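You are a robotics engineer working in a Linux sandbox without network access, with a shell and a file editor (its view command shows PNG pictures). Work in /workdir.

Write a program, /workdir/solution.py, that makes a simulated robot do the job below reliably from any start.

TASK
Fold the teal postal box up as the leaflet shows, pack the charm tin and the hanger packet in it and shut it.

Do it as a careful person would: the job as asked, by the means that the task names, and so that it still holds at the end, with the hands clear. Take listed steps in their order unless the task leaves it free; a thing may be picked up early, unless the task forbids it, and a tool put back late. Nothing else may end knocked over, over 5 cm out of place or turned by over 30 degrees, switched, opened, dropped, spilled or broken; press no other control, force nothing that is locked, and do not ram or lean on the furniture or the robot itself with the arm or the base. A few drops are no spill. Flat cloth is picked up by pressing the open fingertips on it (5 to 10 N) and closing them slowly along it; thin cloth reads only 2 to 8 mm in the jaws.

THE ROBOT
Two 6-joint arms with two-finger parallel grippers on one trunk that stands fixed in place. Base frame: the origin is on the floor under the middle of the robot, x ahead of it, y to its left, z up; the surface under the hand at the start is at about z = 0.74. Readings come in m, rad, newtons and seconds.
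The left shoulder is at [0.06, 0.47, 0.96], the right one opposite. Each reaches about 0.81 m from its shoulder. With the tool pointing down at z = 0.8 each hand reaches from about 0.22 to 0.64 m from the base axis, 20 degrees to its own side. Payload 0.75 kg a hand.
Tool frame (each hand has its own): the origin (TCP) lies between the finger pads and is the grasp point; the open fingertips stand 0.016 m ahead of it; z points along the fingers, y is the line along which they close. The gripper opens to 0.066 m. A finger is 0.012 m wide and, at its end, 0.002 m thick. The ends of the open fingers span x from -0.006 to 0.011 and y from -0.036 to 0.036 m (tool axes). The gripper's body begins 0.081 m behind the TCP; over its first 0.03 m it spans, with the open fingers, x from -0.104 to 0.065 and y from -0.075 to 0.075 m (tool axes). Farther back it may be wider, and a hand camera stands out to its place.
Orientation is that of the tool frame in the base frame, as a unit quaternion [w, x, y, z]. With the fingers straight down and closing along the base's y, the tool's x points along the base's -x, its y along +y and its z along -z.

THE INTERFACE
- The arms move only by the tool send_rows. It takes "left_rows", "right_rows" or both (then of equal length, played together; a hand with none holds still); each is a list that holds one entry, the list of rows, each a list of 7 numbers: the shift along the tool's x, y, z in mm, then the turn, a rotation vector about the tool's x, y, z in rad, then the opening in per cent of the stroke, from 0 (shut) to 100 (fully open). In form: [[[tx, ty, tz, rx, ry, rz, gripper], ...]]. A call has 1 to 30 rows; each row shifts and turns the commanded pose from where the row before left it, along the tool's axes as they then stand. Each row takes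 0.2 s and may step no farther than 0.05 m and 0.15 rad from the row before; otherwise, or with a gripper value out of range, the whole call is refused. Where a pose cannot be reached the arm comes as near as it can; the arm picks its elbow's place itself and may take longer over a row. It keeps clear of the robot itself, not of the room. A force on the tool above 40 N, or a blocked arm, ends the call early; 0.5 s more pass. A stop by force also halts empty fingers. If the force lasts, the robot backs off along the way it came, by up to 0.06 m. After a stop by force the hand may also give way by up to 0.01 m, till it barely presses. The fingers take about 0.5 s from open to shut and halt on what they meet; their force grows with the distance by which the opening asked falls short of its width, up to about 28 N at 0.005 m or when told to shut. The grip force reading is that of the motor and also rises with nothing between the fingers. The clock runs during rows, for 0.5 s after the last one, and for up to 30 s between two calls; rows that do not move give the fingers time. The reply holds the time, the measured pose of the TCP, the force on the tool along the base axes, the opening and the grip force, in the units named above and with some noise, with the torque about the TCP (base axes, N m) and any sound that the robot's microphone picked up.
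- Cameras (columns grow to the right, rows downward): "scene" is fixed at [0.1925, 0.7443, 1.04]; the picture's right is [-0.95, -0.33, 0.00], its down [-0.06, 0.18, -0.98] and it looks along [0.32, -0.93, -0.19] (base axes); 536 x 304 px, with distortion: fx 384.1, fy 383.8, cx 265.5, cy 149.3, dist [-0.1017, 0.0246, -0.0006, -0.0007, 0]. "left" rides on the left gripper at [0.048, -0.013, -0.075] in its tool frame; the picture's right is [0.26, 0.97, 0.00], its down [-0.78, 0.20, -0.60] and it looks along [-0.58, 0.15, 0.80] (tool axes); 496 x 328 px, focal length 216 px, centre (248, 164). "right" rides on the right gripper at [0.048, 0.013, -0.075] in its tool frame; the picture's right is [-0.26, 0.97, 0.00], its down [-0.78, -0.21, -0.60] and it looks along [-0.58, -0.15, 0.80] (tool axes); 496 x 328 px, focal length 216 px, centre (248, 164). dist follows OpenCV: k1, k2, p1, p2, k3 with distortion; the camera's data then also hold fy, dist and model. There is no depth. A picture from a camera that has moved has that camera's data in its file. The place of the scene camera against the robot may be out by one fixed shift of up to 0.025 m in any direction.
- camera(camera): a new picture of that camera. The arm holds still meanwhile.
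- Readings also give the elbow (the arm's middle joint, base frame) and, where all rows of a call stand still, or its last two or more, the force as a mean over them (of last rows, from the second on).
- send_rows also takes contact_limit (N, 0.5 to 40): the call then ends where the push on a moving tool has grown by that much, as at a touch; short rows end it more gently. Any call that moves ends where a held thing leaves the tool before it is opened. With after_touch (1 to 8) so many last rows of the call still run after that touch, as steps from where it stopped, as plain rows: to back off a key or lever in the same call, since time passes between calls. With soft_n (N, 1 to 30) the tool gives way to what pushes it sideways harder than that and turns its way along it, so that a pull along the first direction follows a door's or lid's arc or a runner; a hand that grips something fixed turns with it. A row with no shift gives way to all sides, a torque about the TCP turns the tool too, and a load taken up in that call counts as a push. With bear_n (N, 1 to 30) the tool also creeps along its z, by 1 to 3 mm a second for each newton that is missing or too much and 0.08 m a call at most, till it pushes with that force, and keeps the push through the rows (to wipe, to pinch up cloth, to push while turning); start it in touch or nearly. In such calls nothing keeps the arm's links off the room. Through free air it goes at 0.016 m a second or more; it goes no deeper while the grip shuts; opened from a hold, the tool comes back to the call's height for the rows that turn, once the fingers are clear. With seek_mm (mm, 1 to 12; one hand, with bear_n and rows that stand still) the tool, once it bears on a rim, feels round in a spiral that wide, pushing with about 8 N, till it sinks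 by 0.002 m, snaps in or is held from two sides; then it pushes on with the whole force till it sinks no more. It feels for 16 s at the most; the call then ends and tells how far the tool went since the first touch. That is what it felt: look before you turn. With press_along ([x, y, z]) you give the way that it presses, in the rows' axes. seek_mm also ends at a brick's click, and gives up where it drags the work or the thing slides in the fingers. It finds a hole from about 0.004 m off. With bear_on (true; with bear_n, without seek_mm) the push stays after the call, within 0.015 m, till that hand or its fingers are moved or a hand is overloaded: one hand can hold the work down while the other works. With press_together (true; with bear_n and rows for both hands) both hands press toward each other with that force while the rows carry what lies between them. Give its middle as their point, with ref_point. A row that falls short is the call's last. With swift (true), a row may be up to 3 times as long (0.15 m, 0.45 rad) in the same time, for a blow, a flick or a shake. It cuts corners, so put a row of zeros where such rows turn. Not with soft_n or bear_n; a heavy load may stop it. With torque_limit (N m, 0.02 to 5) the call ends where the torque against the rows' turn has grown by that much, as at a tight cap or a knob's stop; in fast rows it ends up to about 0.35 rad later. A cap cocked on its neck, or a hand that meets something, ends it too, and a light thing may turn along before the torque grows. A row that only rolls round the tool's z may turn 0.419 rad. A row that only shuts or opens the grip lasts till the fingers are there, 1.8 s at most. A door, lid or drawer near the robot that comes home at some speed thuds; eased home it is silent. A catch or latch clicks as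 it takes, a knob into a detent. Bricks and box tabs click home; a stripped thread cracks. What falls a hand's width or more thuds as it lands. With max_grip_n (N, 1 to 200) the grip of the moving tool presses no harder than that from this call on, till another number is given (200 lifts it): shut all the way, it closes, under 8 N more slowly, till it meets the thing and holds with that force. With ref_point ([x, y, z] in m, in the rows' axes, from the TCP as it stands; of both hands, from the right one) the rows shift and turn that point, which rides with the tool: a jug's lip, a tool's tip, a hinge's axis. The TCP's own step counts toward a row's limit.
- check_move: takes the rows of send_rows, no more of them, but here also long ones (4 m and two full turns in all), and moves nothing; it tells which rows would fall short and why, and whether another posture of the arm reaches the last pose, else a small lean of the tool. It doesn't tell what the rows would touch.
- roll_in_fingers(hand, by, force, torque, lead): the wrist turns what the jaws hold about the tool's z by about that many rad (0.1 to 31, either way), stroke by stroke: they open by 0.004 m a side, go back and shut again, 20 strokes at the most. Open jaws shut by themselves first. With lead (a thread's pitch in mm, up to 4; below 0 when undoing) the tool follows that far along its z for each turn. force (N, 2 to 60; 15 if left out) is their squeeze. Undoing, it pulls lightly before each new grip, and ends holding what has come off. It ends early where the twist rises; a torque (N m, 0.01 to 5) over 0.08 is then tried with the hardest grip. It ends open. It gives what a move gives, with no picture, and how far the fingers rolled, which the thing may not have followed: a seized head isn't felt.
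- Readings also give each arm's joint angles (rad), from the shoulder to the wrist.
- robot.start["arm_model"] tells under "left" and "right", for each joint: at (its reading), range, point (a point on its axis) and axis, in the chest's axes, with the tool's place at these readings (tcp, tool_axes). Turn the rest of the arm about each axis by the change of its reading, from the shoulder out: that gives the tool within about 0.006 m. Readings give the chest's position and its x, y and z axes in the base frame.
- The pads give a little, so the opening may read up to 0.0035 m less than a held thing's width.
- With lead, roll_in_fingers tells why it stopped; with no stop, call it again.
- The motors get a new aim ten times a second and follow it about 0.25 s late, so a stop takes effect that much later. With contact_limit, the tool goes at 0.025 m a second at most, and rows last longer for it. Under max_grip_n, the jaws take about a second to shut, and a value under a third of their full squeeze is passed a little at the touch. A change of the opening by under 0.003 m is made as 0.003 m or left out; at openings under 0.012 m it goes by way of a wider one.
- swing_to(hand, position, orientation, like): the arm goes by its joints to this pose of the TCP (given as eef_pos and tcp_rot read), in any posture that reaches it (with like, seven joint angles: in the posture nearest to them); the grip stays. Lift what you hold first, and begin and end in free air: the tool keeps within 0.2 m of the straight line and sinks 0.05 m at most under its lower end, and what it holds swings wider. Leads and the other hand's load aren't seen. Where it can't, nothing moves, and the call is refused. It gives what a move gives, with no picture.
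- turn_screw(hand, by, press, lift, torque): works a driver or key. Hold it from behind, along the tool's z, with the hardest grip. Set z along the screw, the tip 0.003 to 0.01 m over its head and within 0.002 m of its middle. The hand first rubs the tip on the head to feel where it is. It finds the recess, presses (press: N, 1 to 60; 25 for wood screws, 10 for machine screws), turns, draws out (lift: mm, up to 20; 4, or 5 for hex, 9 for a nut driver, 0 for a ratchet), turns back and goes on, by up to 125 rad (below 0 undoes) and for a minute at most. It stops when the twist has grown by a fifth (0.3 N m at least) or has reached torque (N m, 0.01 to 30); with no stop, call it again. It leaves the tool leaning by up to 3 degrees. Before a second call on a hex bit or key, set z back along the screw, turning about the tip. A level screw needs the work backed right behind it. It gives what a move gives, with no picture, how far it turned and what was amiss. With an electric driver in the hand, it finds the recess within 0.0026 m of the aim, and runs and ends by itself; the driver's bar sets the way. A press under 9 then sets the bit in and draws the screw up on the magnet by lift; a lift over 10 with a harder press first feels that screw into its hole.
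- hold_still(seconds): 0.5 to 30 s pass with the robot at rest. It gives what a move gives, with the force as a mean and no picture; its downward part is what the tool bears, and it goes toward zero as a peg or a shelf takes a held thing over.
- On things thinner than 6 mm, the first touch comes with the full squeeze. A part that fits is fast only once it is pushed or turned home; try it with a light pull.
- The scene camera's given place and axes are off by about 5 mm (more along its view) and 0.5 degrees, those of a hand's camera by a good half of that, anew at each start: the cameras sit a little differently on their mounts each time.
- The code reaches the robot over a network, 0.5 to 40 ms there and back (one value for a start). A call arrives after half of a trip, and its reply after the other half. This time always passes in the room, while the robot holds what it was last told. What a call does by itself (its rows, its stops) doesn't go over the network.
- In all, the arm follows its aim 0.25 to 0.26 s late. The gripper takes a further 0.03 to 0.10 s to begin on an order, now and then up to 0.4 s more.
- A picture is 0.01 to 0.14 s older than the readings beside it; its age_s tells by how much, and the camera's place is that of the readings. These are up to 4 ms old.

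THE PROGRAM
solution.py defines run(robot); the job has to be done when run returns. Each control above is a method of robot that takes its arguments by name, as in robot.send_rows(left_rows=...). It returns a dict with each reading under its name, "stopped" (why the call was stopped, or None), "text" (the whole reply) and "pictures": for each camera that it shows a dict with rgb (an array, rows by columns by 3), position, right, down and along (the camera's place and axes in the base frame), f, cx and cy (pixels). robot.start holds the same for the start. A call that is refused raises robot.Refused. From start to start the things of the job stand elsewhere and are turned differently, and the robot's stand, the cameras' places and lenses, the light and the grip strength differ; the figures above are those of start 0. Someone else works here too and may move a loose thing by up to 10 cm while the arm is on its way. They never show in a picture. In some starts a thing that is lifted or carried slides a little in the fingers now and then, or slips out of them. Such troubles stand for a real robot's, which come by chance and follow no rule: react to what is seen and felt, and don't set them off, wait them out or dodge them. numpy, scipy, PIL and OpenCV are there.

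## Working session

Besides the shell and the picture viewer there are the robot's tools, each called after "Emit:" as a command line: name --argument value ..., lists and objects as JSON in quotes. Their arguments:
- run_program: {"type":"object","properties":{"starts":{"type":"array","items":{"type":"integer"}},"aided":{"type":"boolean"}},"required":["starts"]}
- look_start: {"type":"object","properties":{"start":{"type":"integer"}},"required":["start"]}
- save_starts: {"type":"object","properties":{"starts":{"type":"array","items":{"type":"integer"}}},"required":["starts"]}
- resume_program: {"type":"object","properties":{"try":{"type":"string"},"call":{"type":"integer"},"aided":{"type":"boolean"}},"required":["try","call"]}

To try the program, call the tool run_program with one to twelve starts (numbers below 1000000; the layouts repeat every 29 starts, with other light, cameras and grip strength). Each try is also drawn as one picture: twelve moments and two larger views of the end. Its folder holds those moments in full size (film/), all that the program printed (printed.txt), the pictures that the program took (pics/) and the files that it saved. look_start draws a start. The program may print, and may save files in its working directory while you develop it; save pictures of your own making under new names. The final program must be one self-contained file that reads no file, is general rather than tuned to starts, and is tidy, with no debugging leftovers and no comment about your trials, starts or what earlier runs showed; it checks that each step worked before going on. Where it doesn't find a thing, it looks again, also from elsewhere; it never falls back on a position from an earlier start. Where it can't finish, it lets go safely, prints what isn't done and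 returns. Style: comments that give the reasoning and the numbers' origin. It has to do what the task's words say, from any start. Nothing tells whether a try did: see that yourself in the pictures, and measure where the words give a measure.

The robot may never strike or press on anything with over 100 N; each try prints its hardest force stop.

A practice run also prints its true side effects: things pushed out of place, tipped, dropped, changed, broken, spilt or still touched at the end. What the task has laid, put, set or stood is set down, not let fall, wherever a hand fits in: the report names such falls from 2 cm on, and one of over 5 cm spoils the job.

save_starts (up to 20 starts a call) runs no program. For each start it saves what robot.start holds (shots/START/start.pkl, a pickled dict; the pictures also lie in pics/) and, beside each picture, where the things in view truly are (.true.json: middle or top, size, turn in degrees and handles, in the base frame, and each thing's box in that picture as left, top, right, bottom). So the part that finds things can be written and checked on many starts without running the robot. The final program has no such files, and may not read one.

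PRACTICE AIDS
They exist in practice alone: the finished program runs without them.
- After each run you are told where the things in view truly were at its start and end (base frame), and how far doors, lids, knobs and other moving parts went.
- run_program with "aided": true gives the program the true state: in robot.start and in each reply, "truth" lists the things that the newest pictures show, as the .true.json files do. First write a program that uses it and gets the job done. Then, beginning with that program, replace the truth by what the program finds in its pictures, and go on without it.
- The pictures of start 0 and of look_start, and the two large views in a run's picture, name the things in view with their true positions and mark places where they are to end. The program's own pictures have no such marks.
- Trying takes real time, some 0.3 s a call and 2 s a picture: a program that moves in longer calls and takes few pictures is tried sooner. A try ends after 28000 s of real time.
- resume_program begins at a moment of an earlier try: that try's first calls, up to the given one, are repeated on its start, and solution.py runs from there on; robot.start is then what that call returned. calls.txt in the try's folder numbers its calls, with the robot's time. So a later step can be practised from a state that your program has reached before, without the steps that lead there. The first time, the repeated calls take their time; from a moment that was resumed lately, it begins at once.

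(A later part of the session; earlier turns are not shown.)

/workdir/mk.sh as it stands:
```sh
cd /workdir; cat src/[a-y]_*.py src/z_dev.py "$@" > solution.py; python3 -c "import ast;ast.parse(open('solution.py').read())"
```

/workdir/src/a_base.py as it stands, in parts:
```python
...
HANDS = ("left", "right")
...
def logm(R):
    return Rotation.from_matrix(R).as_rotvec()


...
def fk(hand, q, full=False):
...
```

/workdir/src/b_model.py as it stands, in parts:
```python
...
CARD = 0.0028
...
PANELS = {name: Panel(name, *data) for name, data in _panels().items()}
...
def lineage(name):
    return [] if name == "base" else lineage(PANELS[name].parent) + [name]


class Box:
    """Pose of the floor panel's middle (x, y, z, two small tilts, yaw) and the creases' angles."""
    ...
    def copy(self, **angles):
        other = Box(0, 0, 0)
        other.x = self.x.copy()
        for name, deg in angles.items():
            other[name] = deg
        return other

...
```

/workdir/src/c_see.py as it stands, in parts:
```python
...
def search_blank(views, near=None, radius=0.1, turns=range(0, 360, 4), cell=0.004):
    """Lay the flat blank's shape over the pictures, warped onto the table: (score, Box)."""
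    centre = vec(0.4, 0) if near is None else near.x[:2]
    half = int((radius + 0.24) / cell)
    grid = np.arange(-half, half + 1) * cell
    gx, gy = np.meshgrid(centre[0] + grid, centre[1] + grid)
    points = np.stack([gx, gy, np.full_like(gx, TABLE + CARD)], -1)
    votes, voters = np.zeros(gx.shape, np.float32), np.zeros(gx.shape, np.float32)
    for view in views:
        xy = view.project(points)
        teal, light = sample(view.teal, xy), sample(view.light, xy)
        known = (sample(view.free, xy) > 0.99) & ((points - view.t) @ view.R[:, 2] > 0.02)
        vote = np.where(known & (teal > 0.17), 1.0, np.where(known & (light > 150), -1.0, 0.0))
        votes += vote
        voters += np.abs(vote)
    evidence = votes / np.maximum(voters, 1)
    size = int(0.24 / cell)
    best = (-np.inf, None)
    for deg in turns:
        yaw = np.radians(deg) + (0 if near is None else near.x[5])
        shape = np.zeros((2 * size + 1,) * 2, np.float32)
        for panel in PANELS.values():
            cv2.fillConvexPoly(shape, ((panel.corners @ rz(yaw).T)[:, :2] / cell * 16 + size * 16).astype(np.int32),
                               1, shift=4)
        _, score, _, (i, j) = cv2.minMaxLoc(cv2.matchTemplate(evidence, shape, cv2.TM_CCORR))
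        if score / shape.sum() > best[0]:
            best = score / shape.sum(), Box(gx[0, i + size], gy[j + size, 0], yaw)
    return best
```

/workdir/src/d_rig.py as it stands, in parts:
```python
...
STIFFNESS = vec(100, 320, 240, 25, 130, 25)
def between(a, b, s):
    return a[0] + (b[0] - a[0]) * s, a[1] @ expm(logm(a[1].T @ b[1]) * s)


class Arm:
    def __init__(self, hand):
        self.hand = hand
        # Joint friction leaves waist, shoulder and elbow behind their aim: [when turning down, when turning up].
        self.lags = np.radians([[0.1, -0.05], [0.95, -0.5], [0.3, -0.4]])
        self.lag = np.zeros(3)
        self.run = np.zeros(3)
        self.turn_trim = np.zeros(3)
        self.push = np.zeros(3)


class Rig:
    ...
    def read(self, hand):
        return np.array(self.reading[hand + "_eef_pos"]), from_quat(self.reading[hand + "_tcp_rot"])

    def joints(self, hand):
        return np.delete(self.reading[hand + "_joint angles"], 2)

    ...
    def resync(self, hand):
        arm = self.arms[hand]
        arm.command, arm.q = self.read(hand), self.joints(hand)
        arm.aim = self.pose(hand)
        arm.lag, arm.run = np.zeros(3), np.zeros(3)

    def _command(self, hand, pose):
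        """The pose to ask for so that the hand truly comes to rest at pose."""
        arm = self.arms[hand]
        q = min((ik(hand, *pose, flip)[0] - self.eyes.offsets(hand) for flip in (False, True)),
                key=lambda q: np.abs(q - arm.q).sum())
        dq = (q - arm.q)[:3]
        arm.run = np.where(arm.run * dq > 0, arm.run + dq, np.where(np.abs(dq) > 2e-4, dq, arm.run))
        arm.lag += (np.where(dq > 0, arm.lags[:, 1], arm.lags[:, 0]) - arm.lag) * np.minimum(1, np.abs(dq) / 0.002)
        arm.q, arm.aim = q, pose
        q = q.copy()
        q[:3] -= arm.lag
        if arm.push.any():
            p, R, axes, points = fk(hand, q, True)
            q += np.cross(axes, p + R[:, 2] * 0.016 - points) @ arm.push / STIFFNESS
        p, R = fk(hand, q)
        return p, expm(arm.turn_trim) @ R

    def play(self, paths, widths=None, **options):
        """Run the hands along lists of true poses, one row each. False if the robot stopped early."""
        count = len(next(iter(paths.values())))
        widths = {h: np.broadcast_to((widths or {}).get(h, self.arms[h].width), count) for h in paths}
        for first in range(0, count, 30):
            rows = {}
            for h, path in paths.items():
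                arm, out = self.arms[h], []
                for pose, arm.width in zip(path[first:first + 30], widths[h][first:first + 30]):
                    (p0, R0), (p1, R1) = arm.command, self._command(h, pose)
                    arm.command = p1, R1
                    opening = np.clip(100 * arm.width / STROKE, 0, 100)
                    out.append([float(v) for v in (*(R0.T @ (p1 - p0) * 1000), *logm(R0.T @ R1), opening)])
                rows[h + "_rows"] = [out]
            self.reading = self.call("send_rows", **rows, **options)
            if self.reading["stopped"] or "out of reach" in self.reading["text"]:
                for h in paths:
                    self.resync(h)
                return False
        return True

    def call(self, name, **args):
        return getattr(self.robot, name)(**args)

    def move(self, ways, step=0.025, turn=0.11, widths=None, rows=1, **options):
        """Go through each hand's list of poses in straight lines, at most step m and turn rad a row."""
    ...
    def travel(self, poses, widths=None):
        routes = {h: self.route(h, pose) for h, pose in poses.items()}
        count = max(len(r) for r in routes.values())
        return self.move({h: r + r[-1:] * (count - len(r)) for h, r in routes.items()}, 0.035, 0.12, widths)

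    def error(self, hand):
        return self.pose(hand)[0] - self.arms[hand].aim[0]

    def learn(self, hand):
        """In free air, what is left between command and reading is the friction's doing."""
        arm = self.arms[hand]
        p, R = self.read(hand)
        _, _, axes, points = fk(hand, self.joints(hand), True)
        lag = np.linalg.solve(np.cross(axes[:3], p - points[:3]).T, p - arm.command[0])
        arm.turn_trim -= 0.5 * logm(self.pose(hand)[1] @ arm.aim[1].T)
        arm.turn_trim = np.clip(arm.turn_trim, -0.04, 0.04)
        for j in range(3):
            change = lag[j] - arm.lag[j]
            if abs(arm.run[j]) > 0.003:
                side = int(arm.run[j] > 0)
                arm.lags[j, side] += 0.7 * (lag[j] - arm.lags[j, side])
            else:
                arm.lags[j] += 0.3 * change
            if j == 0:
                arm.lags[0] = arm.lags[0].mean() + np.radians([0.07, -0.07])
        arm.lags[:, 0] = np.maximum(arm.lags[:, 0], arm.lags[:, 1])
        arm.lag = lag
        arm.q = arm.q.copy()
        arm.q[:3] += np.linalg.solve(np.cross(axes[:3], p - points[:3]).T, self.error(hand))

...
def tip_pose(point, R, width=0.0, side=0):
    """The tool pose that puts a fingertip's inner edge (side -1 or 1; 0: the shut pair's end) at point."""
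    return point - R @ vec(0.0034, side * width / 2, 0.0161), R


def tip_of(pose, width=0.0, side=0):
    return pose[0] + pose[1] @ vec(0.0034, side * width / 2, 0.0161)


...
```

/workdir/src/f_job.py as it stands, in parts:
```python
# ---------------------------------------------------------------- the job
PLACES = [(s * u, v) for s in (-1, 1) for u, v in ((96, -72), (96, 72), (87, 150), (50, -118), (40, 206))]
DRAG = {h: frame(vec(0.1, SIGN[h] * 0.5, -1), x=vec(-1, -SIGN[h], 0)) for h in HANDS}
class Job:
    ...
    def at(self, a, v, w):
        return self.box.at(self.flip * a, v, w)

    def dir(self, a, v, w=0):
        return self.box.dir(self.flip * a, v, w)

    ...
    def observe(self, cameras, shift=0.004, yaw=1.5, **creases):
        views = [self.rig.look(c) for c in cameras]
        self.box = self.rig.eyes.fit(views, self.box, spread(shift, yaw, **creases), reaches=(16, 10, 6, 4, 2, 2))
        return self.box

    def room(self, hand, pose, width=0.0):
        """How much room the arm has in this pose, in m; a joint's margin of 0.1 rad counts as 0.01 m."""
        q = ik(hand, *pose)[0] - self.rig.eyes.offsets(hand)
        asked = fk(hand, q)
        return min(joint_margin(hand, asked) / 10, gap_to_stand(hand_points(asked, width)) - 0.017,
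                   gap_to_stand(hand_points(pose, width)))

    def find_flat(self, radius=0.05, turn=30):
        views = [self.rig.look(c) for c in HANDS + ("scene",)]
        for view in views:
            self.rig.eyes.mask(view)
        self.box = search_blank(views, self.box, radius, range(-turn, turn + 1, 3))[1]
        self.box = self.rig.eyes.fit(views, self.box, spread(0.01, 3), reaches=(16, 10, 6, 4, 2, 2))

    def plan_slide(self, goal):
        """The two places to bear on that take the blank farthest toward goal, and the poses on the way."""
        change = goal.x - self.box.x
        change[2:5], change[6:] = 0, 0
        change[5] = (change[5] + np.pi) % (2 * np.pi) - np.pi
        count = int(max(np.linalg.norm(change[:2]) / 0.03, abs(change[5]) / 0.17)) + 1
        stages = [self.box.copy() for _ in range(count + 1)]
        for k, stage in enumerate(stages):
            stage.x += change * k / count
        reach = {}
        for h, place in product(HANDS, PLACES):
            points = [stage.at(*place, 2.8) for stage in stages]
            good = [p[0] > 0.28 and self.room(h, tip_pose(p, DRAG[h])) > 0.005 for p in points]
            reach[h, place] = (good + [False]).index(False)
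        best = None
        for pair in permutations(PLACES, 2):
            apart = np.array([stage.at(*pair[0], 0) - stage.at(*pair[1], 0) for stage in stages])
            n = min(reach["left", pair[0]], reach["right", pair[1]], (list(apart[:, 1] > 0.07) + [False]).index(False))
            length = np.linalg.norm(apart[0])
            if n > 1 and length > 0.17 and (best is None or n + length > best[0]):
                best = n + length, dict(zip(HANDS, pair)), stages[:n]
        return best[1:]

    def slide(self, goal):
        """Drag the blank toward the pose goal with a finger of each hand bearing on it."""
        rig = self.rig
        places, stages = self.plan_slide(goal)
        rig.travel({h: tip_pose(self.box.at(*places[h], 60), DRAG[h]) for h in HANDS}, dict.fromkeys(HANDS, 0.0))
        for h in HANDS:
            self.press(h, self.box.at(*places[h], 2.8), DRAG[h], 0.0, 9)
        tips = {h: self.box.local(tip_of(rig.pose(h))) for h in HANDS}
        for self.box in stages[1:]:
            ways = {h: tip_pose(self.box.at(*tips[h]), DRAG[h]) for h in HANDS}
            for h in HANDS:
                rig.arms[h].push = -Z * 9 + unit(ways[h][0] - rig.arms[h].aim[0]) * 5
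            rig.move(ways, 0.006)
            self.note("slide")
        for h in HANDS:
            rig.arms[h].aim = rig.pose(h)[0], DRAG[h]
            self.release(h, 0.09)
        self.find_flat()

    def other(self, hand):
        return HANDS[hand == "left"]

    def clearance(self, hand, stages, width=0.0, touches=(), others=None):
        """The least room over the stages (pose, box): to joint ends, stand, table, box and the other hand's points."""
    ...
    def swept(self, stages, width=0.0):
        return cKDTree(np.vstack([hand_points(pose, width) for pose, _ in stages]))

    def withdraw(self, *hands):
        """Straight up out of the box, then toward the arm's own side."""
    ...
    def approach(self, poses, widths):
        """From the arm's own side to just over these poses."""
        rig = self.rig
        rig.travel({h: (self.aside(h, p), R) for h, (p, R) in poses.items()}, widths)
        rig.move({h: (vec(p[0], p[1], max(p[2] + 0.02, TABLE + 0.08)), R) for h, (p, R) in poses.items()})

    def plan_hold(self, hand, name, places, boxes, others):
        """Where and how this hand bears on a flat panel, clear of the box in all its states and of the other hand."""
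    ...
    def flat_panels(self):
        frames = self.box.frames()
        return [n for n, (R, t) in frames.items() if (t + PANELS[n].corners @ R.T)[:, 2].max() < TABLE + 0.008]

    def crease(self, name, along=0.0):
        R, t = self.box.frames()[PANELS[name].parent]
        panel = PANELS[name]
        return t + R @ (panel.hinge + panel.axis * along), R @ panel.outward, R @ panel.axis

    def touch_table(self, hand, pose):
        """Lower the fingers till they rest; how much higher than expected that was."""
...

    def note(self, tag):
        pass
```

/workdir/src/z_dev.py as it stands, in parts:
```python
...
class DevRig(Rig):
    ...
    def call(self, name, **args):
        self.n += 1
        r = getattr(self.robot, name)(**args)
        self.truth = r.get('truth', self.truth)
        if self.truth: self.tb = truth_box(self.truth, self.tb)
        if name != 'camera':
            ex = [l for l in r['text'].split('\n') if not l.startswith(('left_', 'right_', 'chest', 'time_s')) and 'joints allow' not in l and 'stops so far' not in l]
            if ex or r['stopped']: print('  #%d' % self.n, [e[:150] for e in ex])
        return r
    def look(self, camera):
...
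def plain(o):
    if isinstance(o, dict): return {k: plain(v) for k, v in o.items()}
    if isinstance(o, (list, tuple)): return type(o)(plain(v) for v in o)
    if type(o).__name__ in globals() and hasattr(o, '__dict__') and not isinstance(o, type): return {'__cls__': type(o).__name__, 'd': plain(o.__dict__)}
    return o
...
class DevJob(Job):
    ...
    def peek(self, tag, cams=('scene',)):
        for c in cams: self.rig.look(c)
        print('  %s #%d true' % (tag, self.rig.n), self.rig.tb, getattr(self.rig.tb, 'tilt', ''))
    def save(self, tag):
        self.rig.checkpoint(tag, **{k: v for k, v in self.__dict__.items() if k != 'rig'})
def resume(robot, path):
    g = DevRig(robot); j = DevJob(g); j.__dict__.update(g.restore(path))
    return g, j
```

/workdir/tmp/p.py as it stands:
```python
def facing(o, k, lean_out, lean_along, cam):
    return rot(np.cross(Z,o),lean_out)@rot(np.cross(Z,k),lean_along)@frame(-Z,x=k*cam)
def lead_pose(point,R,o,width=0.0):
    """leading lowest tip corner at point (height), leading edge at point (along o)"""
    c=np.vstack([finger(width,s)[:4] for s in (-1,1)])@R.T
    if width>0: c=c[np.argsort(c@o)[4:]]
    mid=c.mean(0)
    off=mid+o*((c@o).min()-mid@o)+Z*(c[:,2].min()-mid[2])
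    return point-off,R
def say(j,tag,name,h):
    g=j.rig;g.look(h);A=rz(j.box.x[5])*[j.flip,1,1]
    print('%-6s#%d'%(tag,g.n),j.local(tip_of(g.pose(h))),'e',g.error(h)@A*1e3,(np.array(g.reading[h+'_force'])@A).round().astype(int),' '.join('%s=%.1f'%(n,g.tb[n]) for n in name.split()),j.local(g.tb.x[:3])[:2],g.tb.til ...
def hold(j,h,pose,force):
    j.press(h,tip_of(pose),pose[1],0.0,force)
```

Emit:
resume_program --try "021_start10" --call 77 --aided true

```text
start 10: the program crashed; ended at 174 s after 80 calls; force stops 0; side effects: postal box is still touched; postal box left side is still touched; picture: runs/023_start10/film.png
truly, at the start (base frame, m): teal postal box middle [0.332, -0.012, 0.741], turned -106.0 degrees; charm tin middle [0.35, 0.272, 0.748], turned -37.0 degrees; teal postal box inside top [0.333, -0.012, 0.743], turned -106.0 degrees; hanger packet middle [0.331, -0.245, 0.748], turned -1.0 degrees; teal postal box left side middle [0.358, 0.081, 0.741], turned to 0.0 degrees (shut 90.0, open 0.0); teal postal box left front ear middle [0.285, 0.101, 0.741], turned to -0.0 degrees (shut 90.0, open 0.0); teal postal box right back ear middle [0.376, -0.124, 0.741], turned to 0.0 degrees (shut 90.0, open 0.0); teal postal box left back ear middle [0.428, 0.061, 0.741], turned to 0.0 degrees (shut 90.0, open 0.0); teal postal box right lid wing middle [0.448, -0.133, 0.741], turned to 0.0 degrees (shut 90.0, open 0.0); teal postal box front wall middle [0.261, 0.008, 0.741], turned to -0.0 degrees (shut 90.0, open 0.0); teal postal box right side middle [0.306, -0.104, 0.741], turned to 0.0 degrees (shut 90.0, open 0.0); teal postal box wall top middle [0.239, 0.014, 0.741], turned to -0.0 degrees (shut 90.0, open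 0.0); teal postal box inner wall middle [0.217, 0.02, 0.741], turned to 0.0 degrees (shut 90.0, open 0.0); teal postal box back wall middle [0.403, -0.032, 0.741], turned to -0.0 degrees (shut 90.0, open 0.0); teal postal box lid middle [0.469, -0.05, 0.741], turned to -0.0 degrees (shut 90.0, open 0.0); teal postal box left lid wing middle [0.494, 0.032, 0.741], turned to 0.0 degrees (shut 90.0, open 0.0)
truly, at the end (base frame, m): teal postal box middle [0.385, 0.039, 0.741], turned 176.0 degrees; charm tin middle [0.35, 0.272, 0.748], turned -37.0 degrees; teal postal box inside top [0.384, 0.037, 0.743], turned 176.0 degrees; hanger packet middle [0.331, -0.245, 0.748], turned -1.0 degrees; teal postal box left side middle [0.481, 0.033, 0.742], turned to 0.2 degrees (shut 90.0, open 0.0); teal postal box front wall middle [0.389, 0.113, 0.742], turned to 0.0 degrees (shut 90.0, open 0.0); teal postal box wall top middle [0.391, 0.136, 0.742], turned to -0.0 degrees (shut 90.0, open 0.0); teal postal box left back ear middle [0.476, -0.04, 0.742], turned to 0.1 degrees (shut 90.0, open 0.0); teal postal box inner wall middle [0.392, 0.158, 0.742], turned to 0.0 degrees (shut 90.0, open 0.0); teal postal box left front ear middle [0.485, 0.108, 0.742], turned to 0.0 degrees (shut 90.0, open 0.0); teal postal box back wall middle [0.38, -0.035, 0.742], turned to 0.0 degrees (shut 90.0, open 0.0); teal postal box right front ear middle [0.294, 0.12, 0.743], turned to 0.0 degrees (shut 90.0, open 0.0); teal postal box right side middle [0.289, 0.045, 0.743], turned to 5.2 degrees (shut 90.0, open 0.0); teal postal box left lid wing middle [0.461, -0.11, 0.742], turned to 0.0 degrees (shut 90.0, open 0.0); teal postal box lid middle [0.376, -0.103, 0.742], turned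 to -0.0 degrees (shut 90.0, open 0.0); teal postal box right back ear middle [0.285, -0.028, 0.743], turned to 0.0 degrees (shut 90.0, open 0.0)
truly, parts that move: teal postal box left side turns from 90 (shut) to 0 (open) degrees: 0 at the start, 0 to 2.2 on the way, 0.2 at the end; teal postal box left front ear turns from 90 (shut) to 0 (open) degrees: -0 at the start, -0 to -0 on the way, 0 at the end; teal postal box right back ear turns from 90 (shut) to 0 (open) degrees: 0 at the start, 0 to 0 on the way, 0 at the end; teal postal box left back ear turns from 90 (shut) to 0 (open) degrees: 0 at the start, 0 to 0.1 on the way, 0.1 at the end; teal postal box right lid wing turns from 90 (shut) to 0 (open) degrees: 0 at the start, 0 to 0 on the way, 0 at the end; teal postal box front wall turns from 90 (shut) to 0 (open) degrees: -0 at the start, -0 to -0 on the way, 0 at the end; teal postal box right side turns from 90 (shut) to 0 (open) degrees: 0 at the start, 0 to 17.3 on the way, 5.2 at the end; teal postal box wall top turns from 90 (shut) to 0 (open) degrees: -0 at the start, -0 to -0 on the way, -0 at the end
ach, approached as far as the arm can: row 1 (row 1: joint 2 at its end (1 is at the shoulder); short by 0.007 m and 0.0 rad)']
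  #143 ['right hand out of reach, approached as far as the arm can: row 1 (row 1: joint 2 at its end (1 is at the shoulder); short by 0.006 m and 0.0 rad)']
  #144 ['right hand out of reach, approached as far as the arm can: row 1 (row 1: joint 2 at its end (1 is at the shoulder); short by 0.007 m and 0.0 rad)']
  #145 ['right hand out of reach, approached as far as the arm can: row 1 (row 1: joint 2 at its end (1 is at the shoulder); short by 0.007 m and 0.0 rad)']
  #146 ['right hand out of reach, approached as far as the arm can: row 1 (row 1: joint 2 at its end (1 is at the shoulder); short by 0.008 m and 0.017 rad)']
  #147 ['right hand out of reach, approached as far as the arm can: row 1 (row 1: joint 2 at its end (1 is at the shoulder); short by 0.008 m and 0.017 rad)']
dz 1.6
touch #148 [98.4  2.5  7.5] e [0. 0. 0.] [ 5 -3  8] sideL=-0.0 [3.2 2.6] 0
in    #150 [96.6  2.4  7.6] e [6.5 2.7 0.1] [ 15 -10   1] sideL=0.0 [3.2 2.6] 0
load  #152 [95.   2.7  8.5] e [5.  3.1 0.9] [16 -3  2] sideL=0.1 [2.2 1.6] 0
up0   #154 [94.2  3.3 10. ] e [4.2 3.7 2.4] [-1 15  2] sideL=2.2 [1.2 1.6] 0
  #155 ['right hand out of reach, approached as far as the arm can: row 2 (row 2: joint 2 at its end (1 is at the shoulder); short by 0.003 m and 0.017 rad)']
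up7   #156 [93.6  3.6  9.1] e [0. 0. 0.] [6 6 6] sideL=0.2 [1.2 1.6] 0
Traceback (most recent call last):
  File "solution.py", line 1176, in run
    g.move({h:P(th,.038,7+0.3*th,dz)},0.003);say(j,'up%d'%th,name,h)
    ~~~~~~^^^^^^^^^^^^^^^^^^^^^^^^^^^^^^^^^^
  File "solution.py", line 689, in move
    return self.play(paths, widths, **options)
           ~~~~~~~~~^^^^^^^^^^^^^^^^^^^^^^^^^^
  File "solution.py", line 669, in play
    self.reading = self.call("send_rows", **rows, **options)
                   ~~~~~~~~~^^^^^^^^^^^^^^^^^^^^^^^^^^^^^^^^
  File "solution.py", line 1039, in call
    r = getattr(self.robot, name)(**args)
Refused: row 1 steps farther than a row can; nothing moved
```

```bash
cd /workdir && head -32 runs/023_start10/printed.txt | cut -c1-170
```

```text
[1, -10, -15, -14, -11]
  chose ((-25, 30), 35, 0, -90) 0.015
0.0496
dz 1.5
touch #92 [-97.2  -0.5   7.2] e [ 0.8 -0.5  1.5] [ -5 -10  12] sideR=0.0 [-1.8 -2.4] 0
in    #94 [-90.9   0.6   7.8] e [-1.   0.5  0.5] [-10 -10  10] sideR=0.0 [-1.8 -2.4] 0
load  #96 [-88.2   0.5   7.5] e [1.7 0.4 0.2] [-17  -8  10] sideR=0.0 [-1.8 -2.4] 0
up0   #98 [-88.1   0.6   7.4] e [1.7 0.6 0.2] [-15  -7   6] sideR=0.1 [-0.8 -1.4] 0
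up7   #100 [-86.8   0.2  11.5] e [ 3.   0.2 -1.4] [ -3  10 -12] sideR=5.2 [ 0.2 -0.4] 0
up14  #102 [-86.6  -0.   16.6] e [ 2.6  0.  -1.8] [ -3  12 -12] sideR=11.5 [ 0.2 -0.4] 0
up21  #104 [-86.   -0.6  20.8] e [ 2.1 -0.6 -3. ] [ -2  11 -12] sideR=17.3 [ 0.2 -0.4] 0
up28  #106 [-55.5 -14.9  29.7] e [ 30.1 -14.7   0.7] [ 6  7 -8] sideR=3.0 [ 0.2 -0.4] 0
up35  #108 [-56.7 -14.   33.6] e [ 27.  -13.8  -0.4] [  6   9 -10] sideR=3.0 [ 0.2 -0.4] 0
free  #110 [-99.1  -0.   35.2] e [ 3.6 -0.1  0.9] [ 5  9 -8] sideR=3.0 [ 0.2 -0.4] 0
in    #113 [-88.  -15.9  10.5] e [-2.  -0.9 -1.5] [-9 -8  8] sideR=0.0 [0.2 0.6] 0
up15  #115 [-70.9 -15.4  27.1] e [13.2 -0.4  6.4] [ 6  9 -8] sideR=5.2 [3.2 2.6] 0
up30  #117 [-67.4 -16.9  34.7] e [13.9 -1.9  5.4] [ 5  8 -8] sideR=5.2 [3.2 2.6] 0
up45  #119 [-64.2 -18.4  39.2] e [11.9 -3.3  3.3] [ 2 -1 -7] sideR=5.2 [3.2 2.6] 0
up60  #121 [-61.5 -16.3  44.8] e [ 8.  -1.4  3.7] [ 3  0 -4] sideR=5.2 [3.2 2.6] 0
up80  #123 [-48.2 -17.9  49.7] e [10.7 -2.9  4.8] [-3 -1  1] sideR=5.2 [3.2 2.6] 0
up100 #125 [-38.4 -20.3  44.5] e [ 9.4 -5.3 -0.3] [-5 -6  6] sideR=5.2 [3.2 2.6] 0
up120 #127 [-29.6 -19.7  39.7] e [ 8.  -4.6 -1.3] [-6 -5  5] sideR=5.2 [3.2 2.6] 0
up135 #129 [-25.5 -19.8  33.2] e [ 5.4 -4.8 -2.6] [-6 -6  6] sideR=5.2 [3.2 2.6] 0
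free  #132 [-46.2 -15.3  68.3] e [ 2.8 -0.4  0.2] [ 7  9 -9] sideR=5.2 [3.2 1.6] 0
[-7, -21, -11, 9, 16]
  chose ((25, -30), 35, 0, -90) 0.014
0.0504
  #140 ['right hand out of reach, approached as far as the arm can: row 4 (row 4: joint 2 at its end (1 is at the shoulder); short by 0.009 m and 0.0 rad)']
  #141 ['right hand out of reach, approached as far as the arm can: row 1 (row 1: joint 2 at its end (1 is at the shoulder); short by 0.011 m and 0.0 rad)']
  #142 ['right hand out of reach, approached as far as the arm can: row 1 (row 1: joint 2 at its end (1 is at the shoulder); short by 0.007 m and 0.0 rad)']
  #143 ['right hand out of reach, approached as far as the arm can: row 1 (row 1: joint 2 at its end (1 is at the shoulder); short by 0.006 m and 0.0 rad)']
  #144 ['right hand out of reach, approached as far as the arm can: row 1 (row 1: joint 2 at its end (1 is at the shoulder); short by 0.007 m and 0.0 rad)']
```

```bash
cd /workdir
python3 - <<'E'
s=open('src/d_rig.py').read()
# ramp the feed-forward over the rows and never step too far
s=s.replace('''        self.push = np.zeros(3)
''','''        self.push = np.zeros(3)
        self.pushing = np.zeros(3)
''')
s=s.replace('''        if arm.push.any():
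            p, R, axes, points = fk(hand, q, True)
            q += np.cross(axes, p + R[:, 2] * 0.016 - points) @ arm.push / STIFFNESS
''','''        change = arm.push - arm.pushing
        arm.pushing = arm.pushing + change * min(1, 3 / (np.linalg.norm(change) + 1e-9))
        p, R, axes, points = fk(hand, q, True)
        q += np.cross(axes, p + R[:, 2] * 0.016 - points) @ arm.pushing / STIFFNESS
''')
s=s.replace('''        arm.lag, arm.run = np.zeros(3), np.zeros(3)
''','''        arm.lag, arm.run, arm.push, arm.pushing = np.zeros((4, 3))
''')
s=s.replace('''        count = len(next(iter(paths.values())))
        widths = {h: np.broadcast_to((widths or {}).get(h, self.arms[h].width), count) for h in paths}
''','''        count = len(next(iter(paths.values())))
        widths = {h: np.broadcast_to((widths or {}).get(h, self.arms[h].width), count) for h in paths}
        extra = max(0, max(self.ramp(h) for h in paths) - count)
        paths = {h: path + path[-1:] * extra for h, path in paths.items()}
        widths = {h: np.pad(w, (0, extra), "edge") for h, w in widths.items()}
        count += extra
''')
s=s.replace('''                    arm.command = p1, R1
''','''                    need = max(np.linalg.norm(p1 - p0) / 0.049, np.linalg.norm(logm(R0.T @ R1)) / 0.149)
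                    arm.command = p1, R1 = between((p0, R0), (p1, R1), 1 / max(1, need))
''')
s=s.replace('''    def call(self, name''','''    def ramp(self, hand):
        return int(np.ceil(np.linalg.norm(self.arms[hand].push - self.arms[hand].pushing) / 3 - 1e-6))

    def bear(self, pushes):
        """Change the forces that the hands put on what they touch, without moving them."""
        for h, push in pushes.items():
            self.arms[h].push = push
        return self.play({h: [self.arms[h].aim] for h in pushes})

    def call(self, name''')
open('src/d_rig.py','w').write(s)

s=open('src/f_job.py').read()
s=s.replace('''PLACES = [(s * u, v) for s in (-1, 1) for u, v in ((96, -72), (96, 72), (87, 150), (50, -118), (40, 206))]''',
'''PLACES = {(s * u, v): name + tag * len(name) ** 0 * (name in ("fear", "bear", "wing")) for s, tag in ((1, "R"), (-1, "L"))
          for name, u, v in (("fear", 96, -72), ("bear", 96, 72), ("wing", 87, 150), ("inner", 40, -118),
                             ("flap", 40, 206), ("base", 0, -10), ("lid", 0, 165))}''')
s=s.replace('''        for h, place in product(HANDS, PLACES):
            points = [stage.at(*place, 2.8) for stage in stages]
            good = [p[0] > 0.28 and self.room(h, tip_pose(p, DRAG[h])) > 0.005 for p in points]
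''','''        flat = self.flat_panels()
        places = [place for place, name in PLACES.items() if name in flat]
        for h, place in product(HANDS, places):
            poses = [(tip_pose(stage.at(*place, 2.8), DRAG[h]), stage) for stage in stages]
            good = [pose[0][0] > 0.28 and self.clearance(h, [(pose, stage)], 0, flat) > 0.003 for pose, stage in poses]
''')
s=s.replace('for pair in permutations(PLACES, 2):','for pair in permutations(places, 2):')
s=s.replace('''        rig.travel({h: tip_pose(self.box.at(*places[h], 60), DRAG[h]) for h in HANDS}, dict.fromkeys(HANDS, 0.0))
''','''        self.withdraw(*HANDS)
        self.approach({h: tip_pose(self.box.at(*places[h], 2.8), DRAG[h]) for h in HANDS}, dict.fromkeys(HANDS, 0.0))
''')
s=s.replace('''            self.note("slide")
''','')
s=s.replace('''        self.box = search_blank(views, self.box, radius, range(-turn, turn + 1, 3))[1]
''','''        self.box.x[:6] = search_blank(views, self.box, radius, range(-turn, turn + 1, 3))[1].x[:6]
''')
b=s.index('    def note(')
s=s[:b]+'''    def bring(self, x, lid_y, within=0.012):
        """Slide the blank till it lies along y with its floor's middle at x, and lid_y toward the lid's hand."""
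        goal = Box(x, self.flip * lid_y, np.pi * (self.flip < 0))
        for _ in range(5):
            turn = (goal.x[5] - self.box.x[5] + np.pi) % (2 * np.pi) - np.pi
            if np.linalg.norm((goal.x - self.box.x)[:2] * [1, 0.5]) < within and abs(turn) < 0.08:
                return
            self.slide(goal)

    def own(self, hand):
        return self.dir(0, 1 if hand == self.lid_hand else -1)

    def prise(self, lifter, poses, out, preload, hold):
        """Lift a panel by its cut edge; poses: angle -> the hand's pose."""
        pass

'''+s[b:]
open('src/f_job.py','w').write(s)

s=open('src/c_see.py').read()
s=s.replace('''        for panel in PANELS.values():
            cv2.fillConvexPoly(shape''','''        for panel in flat:
            cv2.fillConvexPoly(shape''')
s=s.replace('''    best = (-np.inf, None)
''','''    best = (-np.inf, None)
    flat = [p for n, p in PANELS.items() if near is None or all(abs(near[m]) < 20 for m in lineage(n))]
''')
open('src/c_see.py','w').write(s)
E
cat >> tmp/p.py <<'E'
class Arc:
    """Poses of an open gripper whose outer finger follows a panel round its crease."""
    def __init__(self, j, hand, name, width, lean_along, camera):
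        self.c, self.o, k = j.crease(name)
        own = j.own(hand)
        self.k = k * np.sign(k @ (own + 0.1 * X))
        self.width, self.lean_along, self.camera, self.dz = width, lean_along, camera, 0.0
    def radial(self, deg):
        return self.o * np.cos(np.radians(deg)) + Z * np.sin(np.radians(deg))
    def normal(self, deg):
        return self.radial(deg + 90)
    def pose(self, deg, r, lean, along=0.0):
        point = self.c + self.k * along + self.radial(deg) * r + Z * (self.dz - CARD / 2)
        return lead_pose(point, facing(self.o, self.k, lean, self.lean_along, self.camera), self.o, self.width)
def prise(j,h,name,A,edge,lean,top,preload,hold=26,along=0,chat=True):
    g=j.rig;H=j.other(h);arm=g.arms[h]
    A.dz=0;A.dz=j.touch_table(h,A.pose(0,edge+0.008,lean,along))
    arm.push=-Z*3-A.o*3
    g.move({h:A.pose(0,edge-0.001,lean,along)},0.003)
    g.bear({h:-Z*3-A.o*preload,H:-Z*hold+A.o*preload*0.55})
    if chat: say(j,'load',name,h)
    for th in np.arange(0,top+1,6):
        arm.push=-A.radial(th)*preload+A.normal(th)*2
        g.move({h:A.pose(th,edge-0.001,lean+0.2*th,along)},0.003)
        if chat and th>5: say(j,'up%d'%th,name,h)
        if g.error(h)@-A.o>0.012: return False
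    return True
E
cat > tmp/e.py <<'E'
def run(robot):
    g,j=resume(robot,'021_start10/ck_slid.pkl')
    W=0.06
    for tag,h,sa,x in ((j.near,'left',-1,0.395),(j.far,'right',1,0.34)):
        j.bring(x,0)
        j.save('b'+tag)
        name='side'+tag;H=j.other(h);arm=g.arms[h];harm=g.arms[H]
        sv=1 if h==j.lid_hand else -1
        A=Arc(j,h,name,W,30,-1)
        st=[(A.pose(th,r,lo,al),j.box.copy(**{name:th})) for th,r,lo,al in ((0,.047,7,-.01),(0,.047,15,.015),(45,.036,20,.015),(90,.032,20,.015),(135,.032,20,.015))]
        print([round(1e3*j.clearance(h,[s],W,j.flat_panels())) for s in st])
        hp=j.plan_hold(H,'base',[(sa*10,-sv*30),(0,-sv*42)],[s[1] for s in st],j.swept(st,W))
        j.withdraw(*HANDS)
        j.approach({h:A.pose(0,.047,7,-.01),H:hp},{h:W,H:0})
        hold(j,H,hp,22)
        print(prise(j,h,name,A,0.039,7,30,22,along=-0.01))
        g.bear({h:0*Z,H:-Z*22})
        g.move({h:A.pose(20,.055,15)},0.008);j.observe([h,H],0.004,2,**{name:6})
        A=Arc(j,h,name,W,30,-1)
        if g.tb[name]>3:
            g.move({h:A.pose(5,.05,15,.015)},0.008)
            print(prise(j,h,name,A,0.037,15,36,10,along=0.015,chat=False))
            for th in (45,60,80,100,120,132):
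                arm.push=A.normal(th)*5-A.radial(th)*4*(th<50)
                g.move({h:A.pose(th,.032,20,.015)},0.006);say(j,'up%d'%th,name,h)
            g.call('hold_still',seconds=8);g.bear({h:0*Z,H:-Z*10})
            g.move({h:[A.pose(120,.045,20,.015),A.pose(95,.055,20,.015)]},0.008)
            j.box[name]=72;j.observe([h,H,'scene'],0.004,2,**{name:10})
    j.withdraw(*HANDS)
    j.peek('end');j.save('sides')
E
sh mk.sh tmp/cal.py tmp/p.py tmp/e.py
```

```text
(no output)
```

Emit:
resume_program --try "021_start10" --call 77 --aided true

```text
start 10: the program ran to its end; ended at 246 s after 141 calls; force stops 0; side effects: none; picture: runs/024_start10/film.png
truly, at the start (base frame, m): teal postal box middle [0.332, -0.012, 0.741], turned -106.0 degrees; charm tin middle [0.35, 0.272, 0.748], turned -37.0 degrees; teal postal box inside top [0.333, -0.012, 0.743], turned -106.0 degrees; hanger packet middle [0.331, -0.245, 0.748], turned -1.0 degrees; teal postal box left side middle [0.358, 0.081, 0.741], turned to 0.0 degrees (shut 90.0, open 0.0); teal postal box left front ear middle [0.285, 0.101, 0.741], turned to -0.0 degrees (shut 90.0, open 0.0); teal postal box right back ear middle [0.376, -0.124, 0.741], turned to 0.0 degrees (shut 90.0, open 0.0); teal postal box left back ear middle [0.428, 0.061, 0.741], turned to 0.0 degrees (shut 90.0, open 0.0); teal postal box right lid wing middle [0.448, -0.133, 0.741], turned to 0.0 degrees (shut 90.0, open 0.0); teal postal box front wall middle [0.261, 0.008, 0.741], turned to -0.0 degrees (shut 90.0, open 0.0); teal postal box right side middle [0.306, -0.104, 0.741], turned to 0.0 degrees (shut 90.0, open 0.0); teal postal box wall top middle [0.239, 0.014, 0.741],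 turned to -0.0 degrees (shut 90.0, open 0.0); teal postal box inner wall middle [0.217, 0.02, 0.741], turned to 0.0 degrees (shut 90.0, open 0.0); teal postal box back wall middle [0.403, -0.032, 0.741], turned to -0.0 degrees (shut 90.0, open 0.0); teal postal box lid middle [0.469, -0.05, 0.741], turned to -0.0 degrees (shut 90.0, open 0.0); teal postal box left lid wing middle [0.494, 0.032, 0.741], turned to 0.0 degrees (shut 90.0, open 0.0)
truly, at the end (base frame, m): teal postal box middle [0.333, -0.006, 0.742], turned 178.0 degrees; charm tin middle [0.35, 0.272, 0.748], turned -37.0 degrees; teal postal box inside top [0.332, -0.008, 0.743], turned 178.0 degrees; hanger packet middle [0.33, -0.249, 0.748], turned -1.0 degrees; teal postal box left lid wing middle [0.414, -0.153, 0.742], turned to 0.0 degrees (shut 90.0, open 0.0); teal postal box inner wall middle [0.336, 0.113, 0.742], turned to -0.0 degrees (shut 90.0, open 0.0); teal postal box left back ear middle [0.41, -0.081, 0.76], turned to -0.3 degrees (shut 90.0, open 0.0); teal postal box lid middle [0.328, -0.148, 0.742], turned to -0.0 degrees (shut 90.0, open 0.0); teal postal box wall top middle [0.335, 0.091, 0.742], turned to 0.0 degrees (shut 90.0, open 0.0); teal postal box lid flap middle [0.326, -0.212, 0.742], turned to 0.0 degrees (shut 90.0, open 0.0); teal postal box left front ear middle [0.415, 0.066, 0.761], turned to -0.3 degrees (shut 90.0, open 0.0); teal postal box front wall middle [0.335, 0.068, 0.742], turned to 0.0 degrees (shut 90.0, open 0.0); teal postal box back wall middle [0.33, -0.08, 0.742], turned to 0.0 degrees (shut 90.0, open 0.0); teal postal box left side middle [0.413, -0.009, 0.761], turned to 79.2 degrees (shut 90.0, open 0.0); teal postal box right front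 ear middle [0.239, 0.072, 0.742], turned to 0.0 degrees (shut 90.0, open 0.0); teal postal box right lid wing middle [0.242, -0.148, 0.742], turned to 0.0 degrees (shut 90.0, open 0.0)
truly, parts that move: teal postal box left side turns from 90 (shut) to 0 (open) degrees: 0 at the start, 0 to 134.2 on the way, 79.2 at the end; teal postal box left front ear turns from 90 (shut) to 0 (open) degrees: -0 at the start, -0.3 to -0 on the way, -0.3 at the end; teal postal box right back ear turns from 90 (shut) to 0 (open) degrees: 0 at the start, 0 to 0 on the way, 0 at the end; teal postal box left back ear turns from 90 (shut) to 0 (open) degrees: 0 at the start, -0.3 to 0.1 on the way, -0.3 at the end; teal postal box right lid wing turns from 90 (shut) to 0 (open) degrees: 0 at the start, 0 to 0 on the way, 0 at the end; teal postal box front wall turns from 90 (shut) to 0 (open) degrees: -0 at the start, -0 to 0.1 on the way, 0 at the end; teal postal box right side turns from 90 (shut) to 0 (open) degrees: 0 at the start, 0 to 11 on the way, 0 at the end; teal postal box wall top turns from 90 (shut) to 0 (open) degrees: -0 at the start, -0 to -0 on the way, 0 at the end
  found #97 (0.3987 -0.0037 -180.4)  m0.88 | true (0.3970 -0.0010 180.0) 
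CHECKPOINT bR call 97
[9, -10, -11, -6, -4]
  chose ((-10, 30), 35, 0, -90) 0.019
load  #114 [-83.3  11.4   8.8] e [1.5 1.3 0.5] [-24 -10   6] sideR=0.0 [-1.7 -1.7] 0
up6   #117 [-82.7  10.9  10.4] e [ 2.1  0.9 -2.5] [ -8  14 -10] sideR=2.0 [-1.7 -1.7] 0
up12  #119 [-82.9  10.8  13.4] e [ 1.5  0.8 -4.1] [ -7  14 -11] sideR=5.4 [-1.7 -1.7] 0
up18  #121 [-82.5  10.4  17.5] e [ 1.   0.5 -4.5] [-6 16 -9] sideR=10.6 [-0.7 -1.7] 0
up24  #123 [-81.    7.8  19.5] e [ 1.2 -2.  -6.7] [-7 14 -8] sideR=11.0 [ 0.3 -0.7] 0
up30  #125 [-32.4 -16.8  26.1] e [ 47.1 -26.5  -4.5] [ 7 10 -9] sideR=0.0 [ 0.3 -0.7] 0
False
  seen #129 (0.4015 -0.0008 -182.4) sideR=-6 m0.84 | true (0.3980 -0.0030 178.0)  0
  found #150 (0.3364 -0.0093 -180.9) sideR=-6 m0.85 | true (0.3350 -0.0080 179.0) 
CHECKPOINT bL call 150
[27, 26, 32, 39, 42]
  chose ((10, -30), 35, 0, -90) 0.017
load  #166 [85.3 -9.8  9.3] e [0.5 0.4 0.7] [21 -4 -3] sideL=0.1 [-1.4 -2.2] 0
up6   #169 [85.5 -9.9 14.2] e [0.7 0.4 0.8] [12  6 -4] sideL=5.8 [-2.4 -2.2] 0
up12  #171 [84.9 -9.4 16.9] e [ 0.6  0.9 -1. ] [14  3 -4] sideL=9.6 [-2.4 -2.2] 0
up18  #173 [84.2 -9.  23.1] e [0.8 1.2 0.6] [10  7 -1] sideL=17.4 [-2.4 -2.2] 0
up24  #175 [83.3 -8.9 25. ] e [ 1.   1.3 -1.7] [15  3 -2] sideL=20.5 [-2.4 -2.2] 0
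up30  #177 [81.8 -8.8 29.8] e [ 1.2  1.4 -1.1] [12  3  0] sideL=27.2 [-2.4 -2.2] 0
True
  seen #181 (0.3358 -0.0119 -181.1) sideR=-6 m0.80 | true (0.3340 -0.0070 179.0) sideL=8 0
True
up45  #200 [68.7 15.5 38. ] e [-2.8  0.6 -0. ] [ 19 -11  -8] sideL=53.7 [-2.8 -4.8] 0
up60  #202 [62.7 15.1 42.4] e [-2.2  0.2 -0.8] [ 19 -12 -12] sideL=65.2 [-2.8 -4.8] 0
up80  #204 [52.2 15.  45.9] e [-2.2 -0.  -1.1] [ 18 -13 -10] sideL=84.9 [-2.8 -4.8] 0
up100 #206 [40.4 15.4 46.4] e [-2.9  0.4 -0.5] [ 16 -12  -8] sideL=106.7 [-2.8 -4.8] 0
up120 #208 [30.9 16.  42.7] e [-1.9  0.9 -0.3] [ 15 -13  -6] sideL=125.1 [-2.8 -4.8] 0
up132 #210 [26.5 16.1 39.6] e [-0.9  1.1  0.5] [ 14 -12  -5] sideL=134.2 [-2.8 -4.8] 0
  seen #216 (0.3346 -0.0085 -181.5) sideR=-6 sideL=82 m0.90 | true (0.3330 -0.0070 178.0) sideL=79 0
  end #218 true (0.3330 -0.0060 178.0) sideL=79 0
CHECKPOINT sides call 218
```

```bash
cd /workdir && python3 - <<'E'
s=open('src/z_dev.py').read()
s=s.replace('''        if name != 'camera':
''','''        if name != 'camera':
            with open('log.pkl', 'ab') as f:
                pickle.dump((self.n, {k: v for k, v in r.items() if k not in ('pictures', 'truth')}, plain(self.arms)), f)
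''')
open('src/z_dev.py','w').write(s)
s=open('src/d_rig.py').read()
s=s.replace('''    def learn(self, hand):''','''    def force(self, hand):
        """The force that the fingertips put on what they touch, from how far the joints' springs are drawn."""
        p, R, axes, points = fk(hand, self.joints(hand), True)
        J = np.cross(axes, p + R[:, 2] * 0.016 - points)
        return self.arms[hand].pushing - np.linalg.solve((J.T / STIFFNESS) @ J, tip_of(self.pose(hand)) - tip_of(self.arms[hand].aim))

    def learn(self, hand):''')
open('src/d_rig.py','w').write(s)
s=open('tmp/p.py').read()
s=s.replace("(np.array(g.reading[h+'_force'])@A).round().astype(int),","(np.array(g.reading[h+'_force'])@A).round().astype(int),(g.force(h)@A).round().astype(int),")
a=s.index('def prise')
s=s[:a]+'''def prise(j,h,name,A,edge,lean,top,preload,hold=26,along=0,chat=True):
    g=j.rig;H=j.other(h);arm=g.arms[h]
    A.dz=0;A.dz=j.touch_table(h,A.pose(0,edge+0.008,lean,along))
    arm.push=-Z*3-A.o*8
    g.move({h:A.pose(0,edge,lean,along),H:g.arms[H].aim},0.003)
    e=g.error(h);edge+=e@A.o;along+=e@A.k
    if chat: say(j,'in',name,h)
    arm.push=-Z*3-A.o*preload;g.arms[H].push=-Z*hold+A.o*preload*0.55
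    g.move({h:A.pose(0,edge,lean,along),H:g.arms[H].aim})
    if chat: say(j,'load',name,h)
    trim=0
    for th in np.arange(0,top+1,5):
        trim-=0.7*(g.force(h)@A.k)
        arm.push=-A.radial(th)*preload+A.normal(th)*min(4,th/2)+A.k*trim
        g.move({h:A.pose(th,edge,lean+0.2*th,along)},0.003)
        if chat: say(j,'up%d'%th,name,h)
        if g.error(h)@-A.o>0.012: return False
    return True
'''
open('tmp/p.py','w').write(s)
s=open('tmp/e.py').read()
s=s.replace("021_start10/ck_slid.pkl","024_start10/ck_bR.pkl").replace("((j.near,'left',-1,0.395),(j.far,'right',1,0.34))","((j.near,'left',-1,0.395),)")
s=s.replace("        j.bring(x,0)\n        j.save('b'+tag)\n","")
open('tmp/e.py','w').write(s)
E
sh mk.sh tmp/cal.py tmp/p.py tmp/e.py; cd tmp; python3 vv.py 24 128 129 180 181 -m -s 1.5
```

```text
(no output)
```

Emit:
resume_program --try "024_start10" --call 97 --aided true

```text
start 10: the program ran to its end; ended at 149 s after 27 calls; force stops 0; side effects: none; picture: runs/025_start10/film.png
truly, at the start (base frame, m): teal postal box middle [0.332, -0.012, 0.741], turned -106.0 degrees; charm tin middle [0.35, 0.272, 0.748], turned -37.0 degrees; teal postal box inside top [0.333, -0.012, 0.743], turned -106.0 degrees; hanger packet middle [0.331, -0.245, 0.748], turned -1.0 degrees; teal postal box left side middle [0.358, 0.081, 0.741], turned to 0.0 degrees (shut 90.0, open 0.0); teal postal box left front ear middle [0.285, 0.101, 0.741], turned to -0.0 degrees (shut 90.0, open 0.0); teal postal box right back ear middle [0.376, -0.124, 0.741], turned to 0.0 degrees (shut 90.0, open 0.0); teal postal box left back ear middle [0.428, 0.061, 0.741], turned to 0.0 degrees (shut 90.0, open 0.0); teal postal box right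 lid wing middle [0.448, -0.133, 0.741], turned to 0.0 degrees (shut 90.0, open 0.0); teal postal box front wall middle [0.261, 0.008, 0.741], turned to -0.0 degrees (shut 90.0, open 0.0); teal postal box right side middle [0.306, -0.104, 0.741], turned to 0.0 degrees (shut 90.0, open 0.0); teal postal box wall top middle [0.239, 0.014, 0.741], turned to -0.0 degrees (shut 90.0, open 0.0); teal postal box inner wall middle [0.217, 0.02, 0.741], turned to 0.0 degrees (shut 90.0, open 0.0); teal postal box back wall middle [0.403, -0.032, 0.741], turned to -0.0 degrees (shut 90.0, open 0.0); teal postal box lid middle [0.469, -0.05, 0.741], turned to -0.0 degrees (shut 90.0, open 0.0); teal postal box left lid wing middle [0.494, 0.032, 0.741], turned to 0.0 degrees (shut 90.0, open 0.0)
truly, at the end (base frame, m): teal postal box middle [0.394, -0.008, 0.742], turned 180.0 degrees; charm tin middle [0.35, 0.272, 0.748], turned -37.0 degrees; teal postal box inside top [0.394, -0.01, 0.743], turned 180.0 degrees; hanger packet middle [0.33, -0.247, 0.748], turned -3.0 degrees; teal postal box lid middle [0.393, -0.15, 0.742], turned to 0.0 degrees (shut 90.0, open 0.0); teal postal box lid flap middle [0.393, -0.214, 0.741], turned to -0.0 degrees (shut 90.0, open 0.0); teal postal box back wall middle [0.393, -0.082, 0.742], turned to -0.0 degrees (shut 90.0, open 0.0); teal postal box inner wall middle [0.394, 0.111, 0.742], turned to 0.0 degrees (shut 90.0, open 0.0); teal postal box right lid wing middle [0.307, -0.152, 0.742], turned to 0.0 degrees (shut 90.0, open 0.0); teal postal box wall top middle [0.394, 0.089, 0.742], turned to -0.0 degrees (shut 90.0, open 0.0); teal postal box right front ear middle [0.298, 0.067, 0.742], turned to 0.0 degrees (shut 90.0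, open 0.0); teal postal box front wall middle [0.394, 0.066, 0.742], turned to 0.1 degrees (shut 90.0, open 0.0); teal postal box right back ear middle [0.298, -0.08, 0.742], turned to 0.0 degrees (shut 90.0, open 0.0); teal postal box right side middle [0.298, -0.007, 0.742], turned to 0.6 degrees (shut 90.0, open 0.0); teal postal box left side middle [0.49, -0.008, 0.742], turned to 0.0 degrees (shut 90.0, open 0.0); teal postal box left front ear middle [0.49, 0.066, 0.742], turned to 0.0 degrees (shut 90.0, open 0.0)
truly, parts that move: teal postal box left side turns from 90 (shut) to 0 (open) degrees: 0 at the start, 0 to 0 on the way, 0 at the end; teal postal box left front ear turns from 90 (shut) to 0 (open) degrees: -0 at the start, -0 to -0 on the way, 0 at the end; teal postal box right back ear turns from 90 (shut) to 0 (open) degrees: 0 at the start, 0 to 0 on the way, 0 at the end; teal postal box left back ear turns from 90 (shut) to 0 (open) degrees: 0 at the start, 0 to 0 on the way, 0 at the end; teal postal box right lid wing turns from 90 (shut) to 0 (open) degrees: 0 at the start, 0 to 0 on the way, 0 at the end; teal postal box front wall turns from 90 (shut) to 0 (open) degrees: -0 at the start, -0 to 0.1 on the way, 0.1 at the end; teal postal box right side turns from 90 (shut) to 0 (open) degrees: 0 at the start, 0 to 3.9 on the way, 0.6 at the end; teal postal box wall top turns from 90 (shut) to 0 (open) degrees: -0 at the start, -0 to -0 on the way, -0 at the end
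[9, -10, -11, -6, -4]
  chose ((-10, 30), 35, 0, -90) 0.019
in    #110 [-83.7   7.4   9.3] e [ 2.2 -2.6 -2.9] [-13 -11   6] [ 6 -2  1] sideR=-0.0 [-1.7 -2.7] 0
load  #112 [-82.5   7.3   9.8] e [ 1.2 -0.1 -2.4] [-13   6  -7] [19 -5  4] sideR=0.5 [-0.7 -2.7] 0
up0   #114 [-82.2   7.7  10.3] e [ 1.5  0.3 -1.9] [-17  -5  -8] [19 -2  6] sideR=1.1 [-0.7 -1.7] 0
up5   #116 [-81.3   8.5  12.7] e [ 2.5  1.  -3.4] [ -8   8 -11] [16 -6 13] sideR=3.9 [-0.7 -1.7] 0
up10  #118 [-30.7  -4.7  34.8] e [ 51.2 -12.4  14.4] [ 0  2 -7] [-2 -2  6] sideR=0.6 [-0.7 -1.7] 0
False
  seen #122 (0.4013 0.0000 -180.6) sideR=-6 m0.86 | true (0.3980 -0.0020 180.0)  0
  end #124 true (0.3940 -0.0080 180.0)  0
CHECKPOINT sides call 124
```

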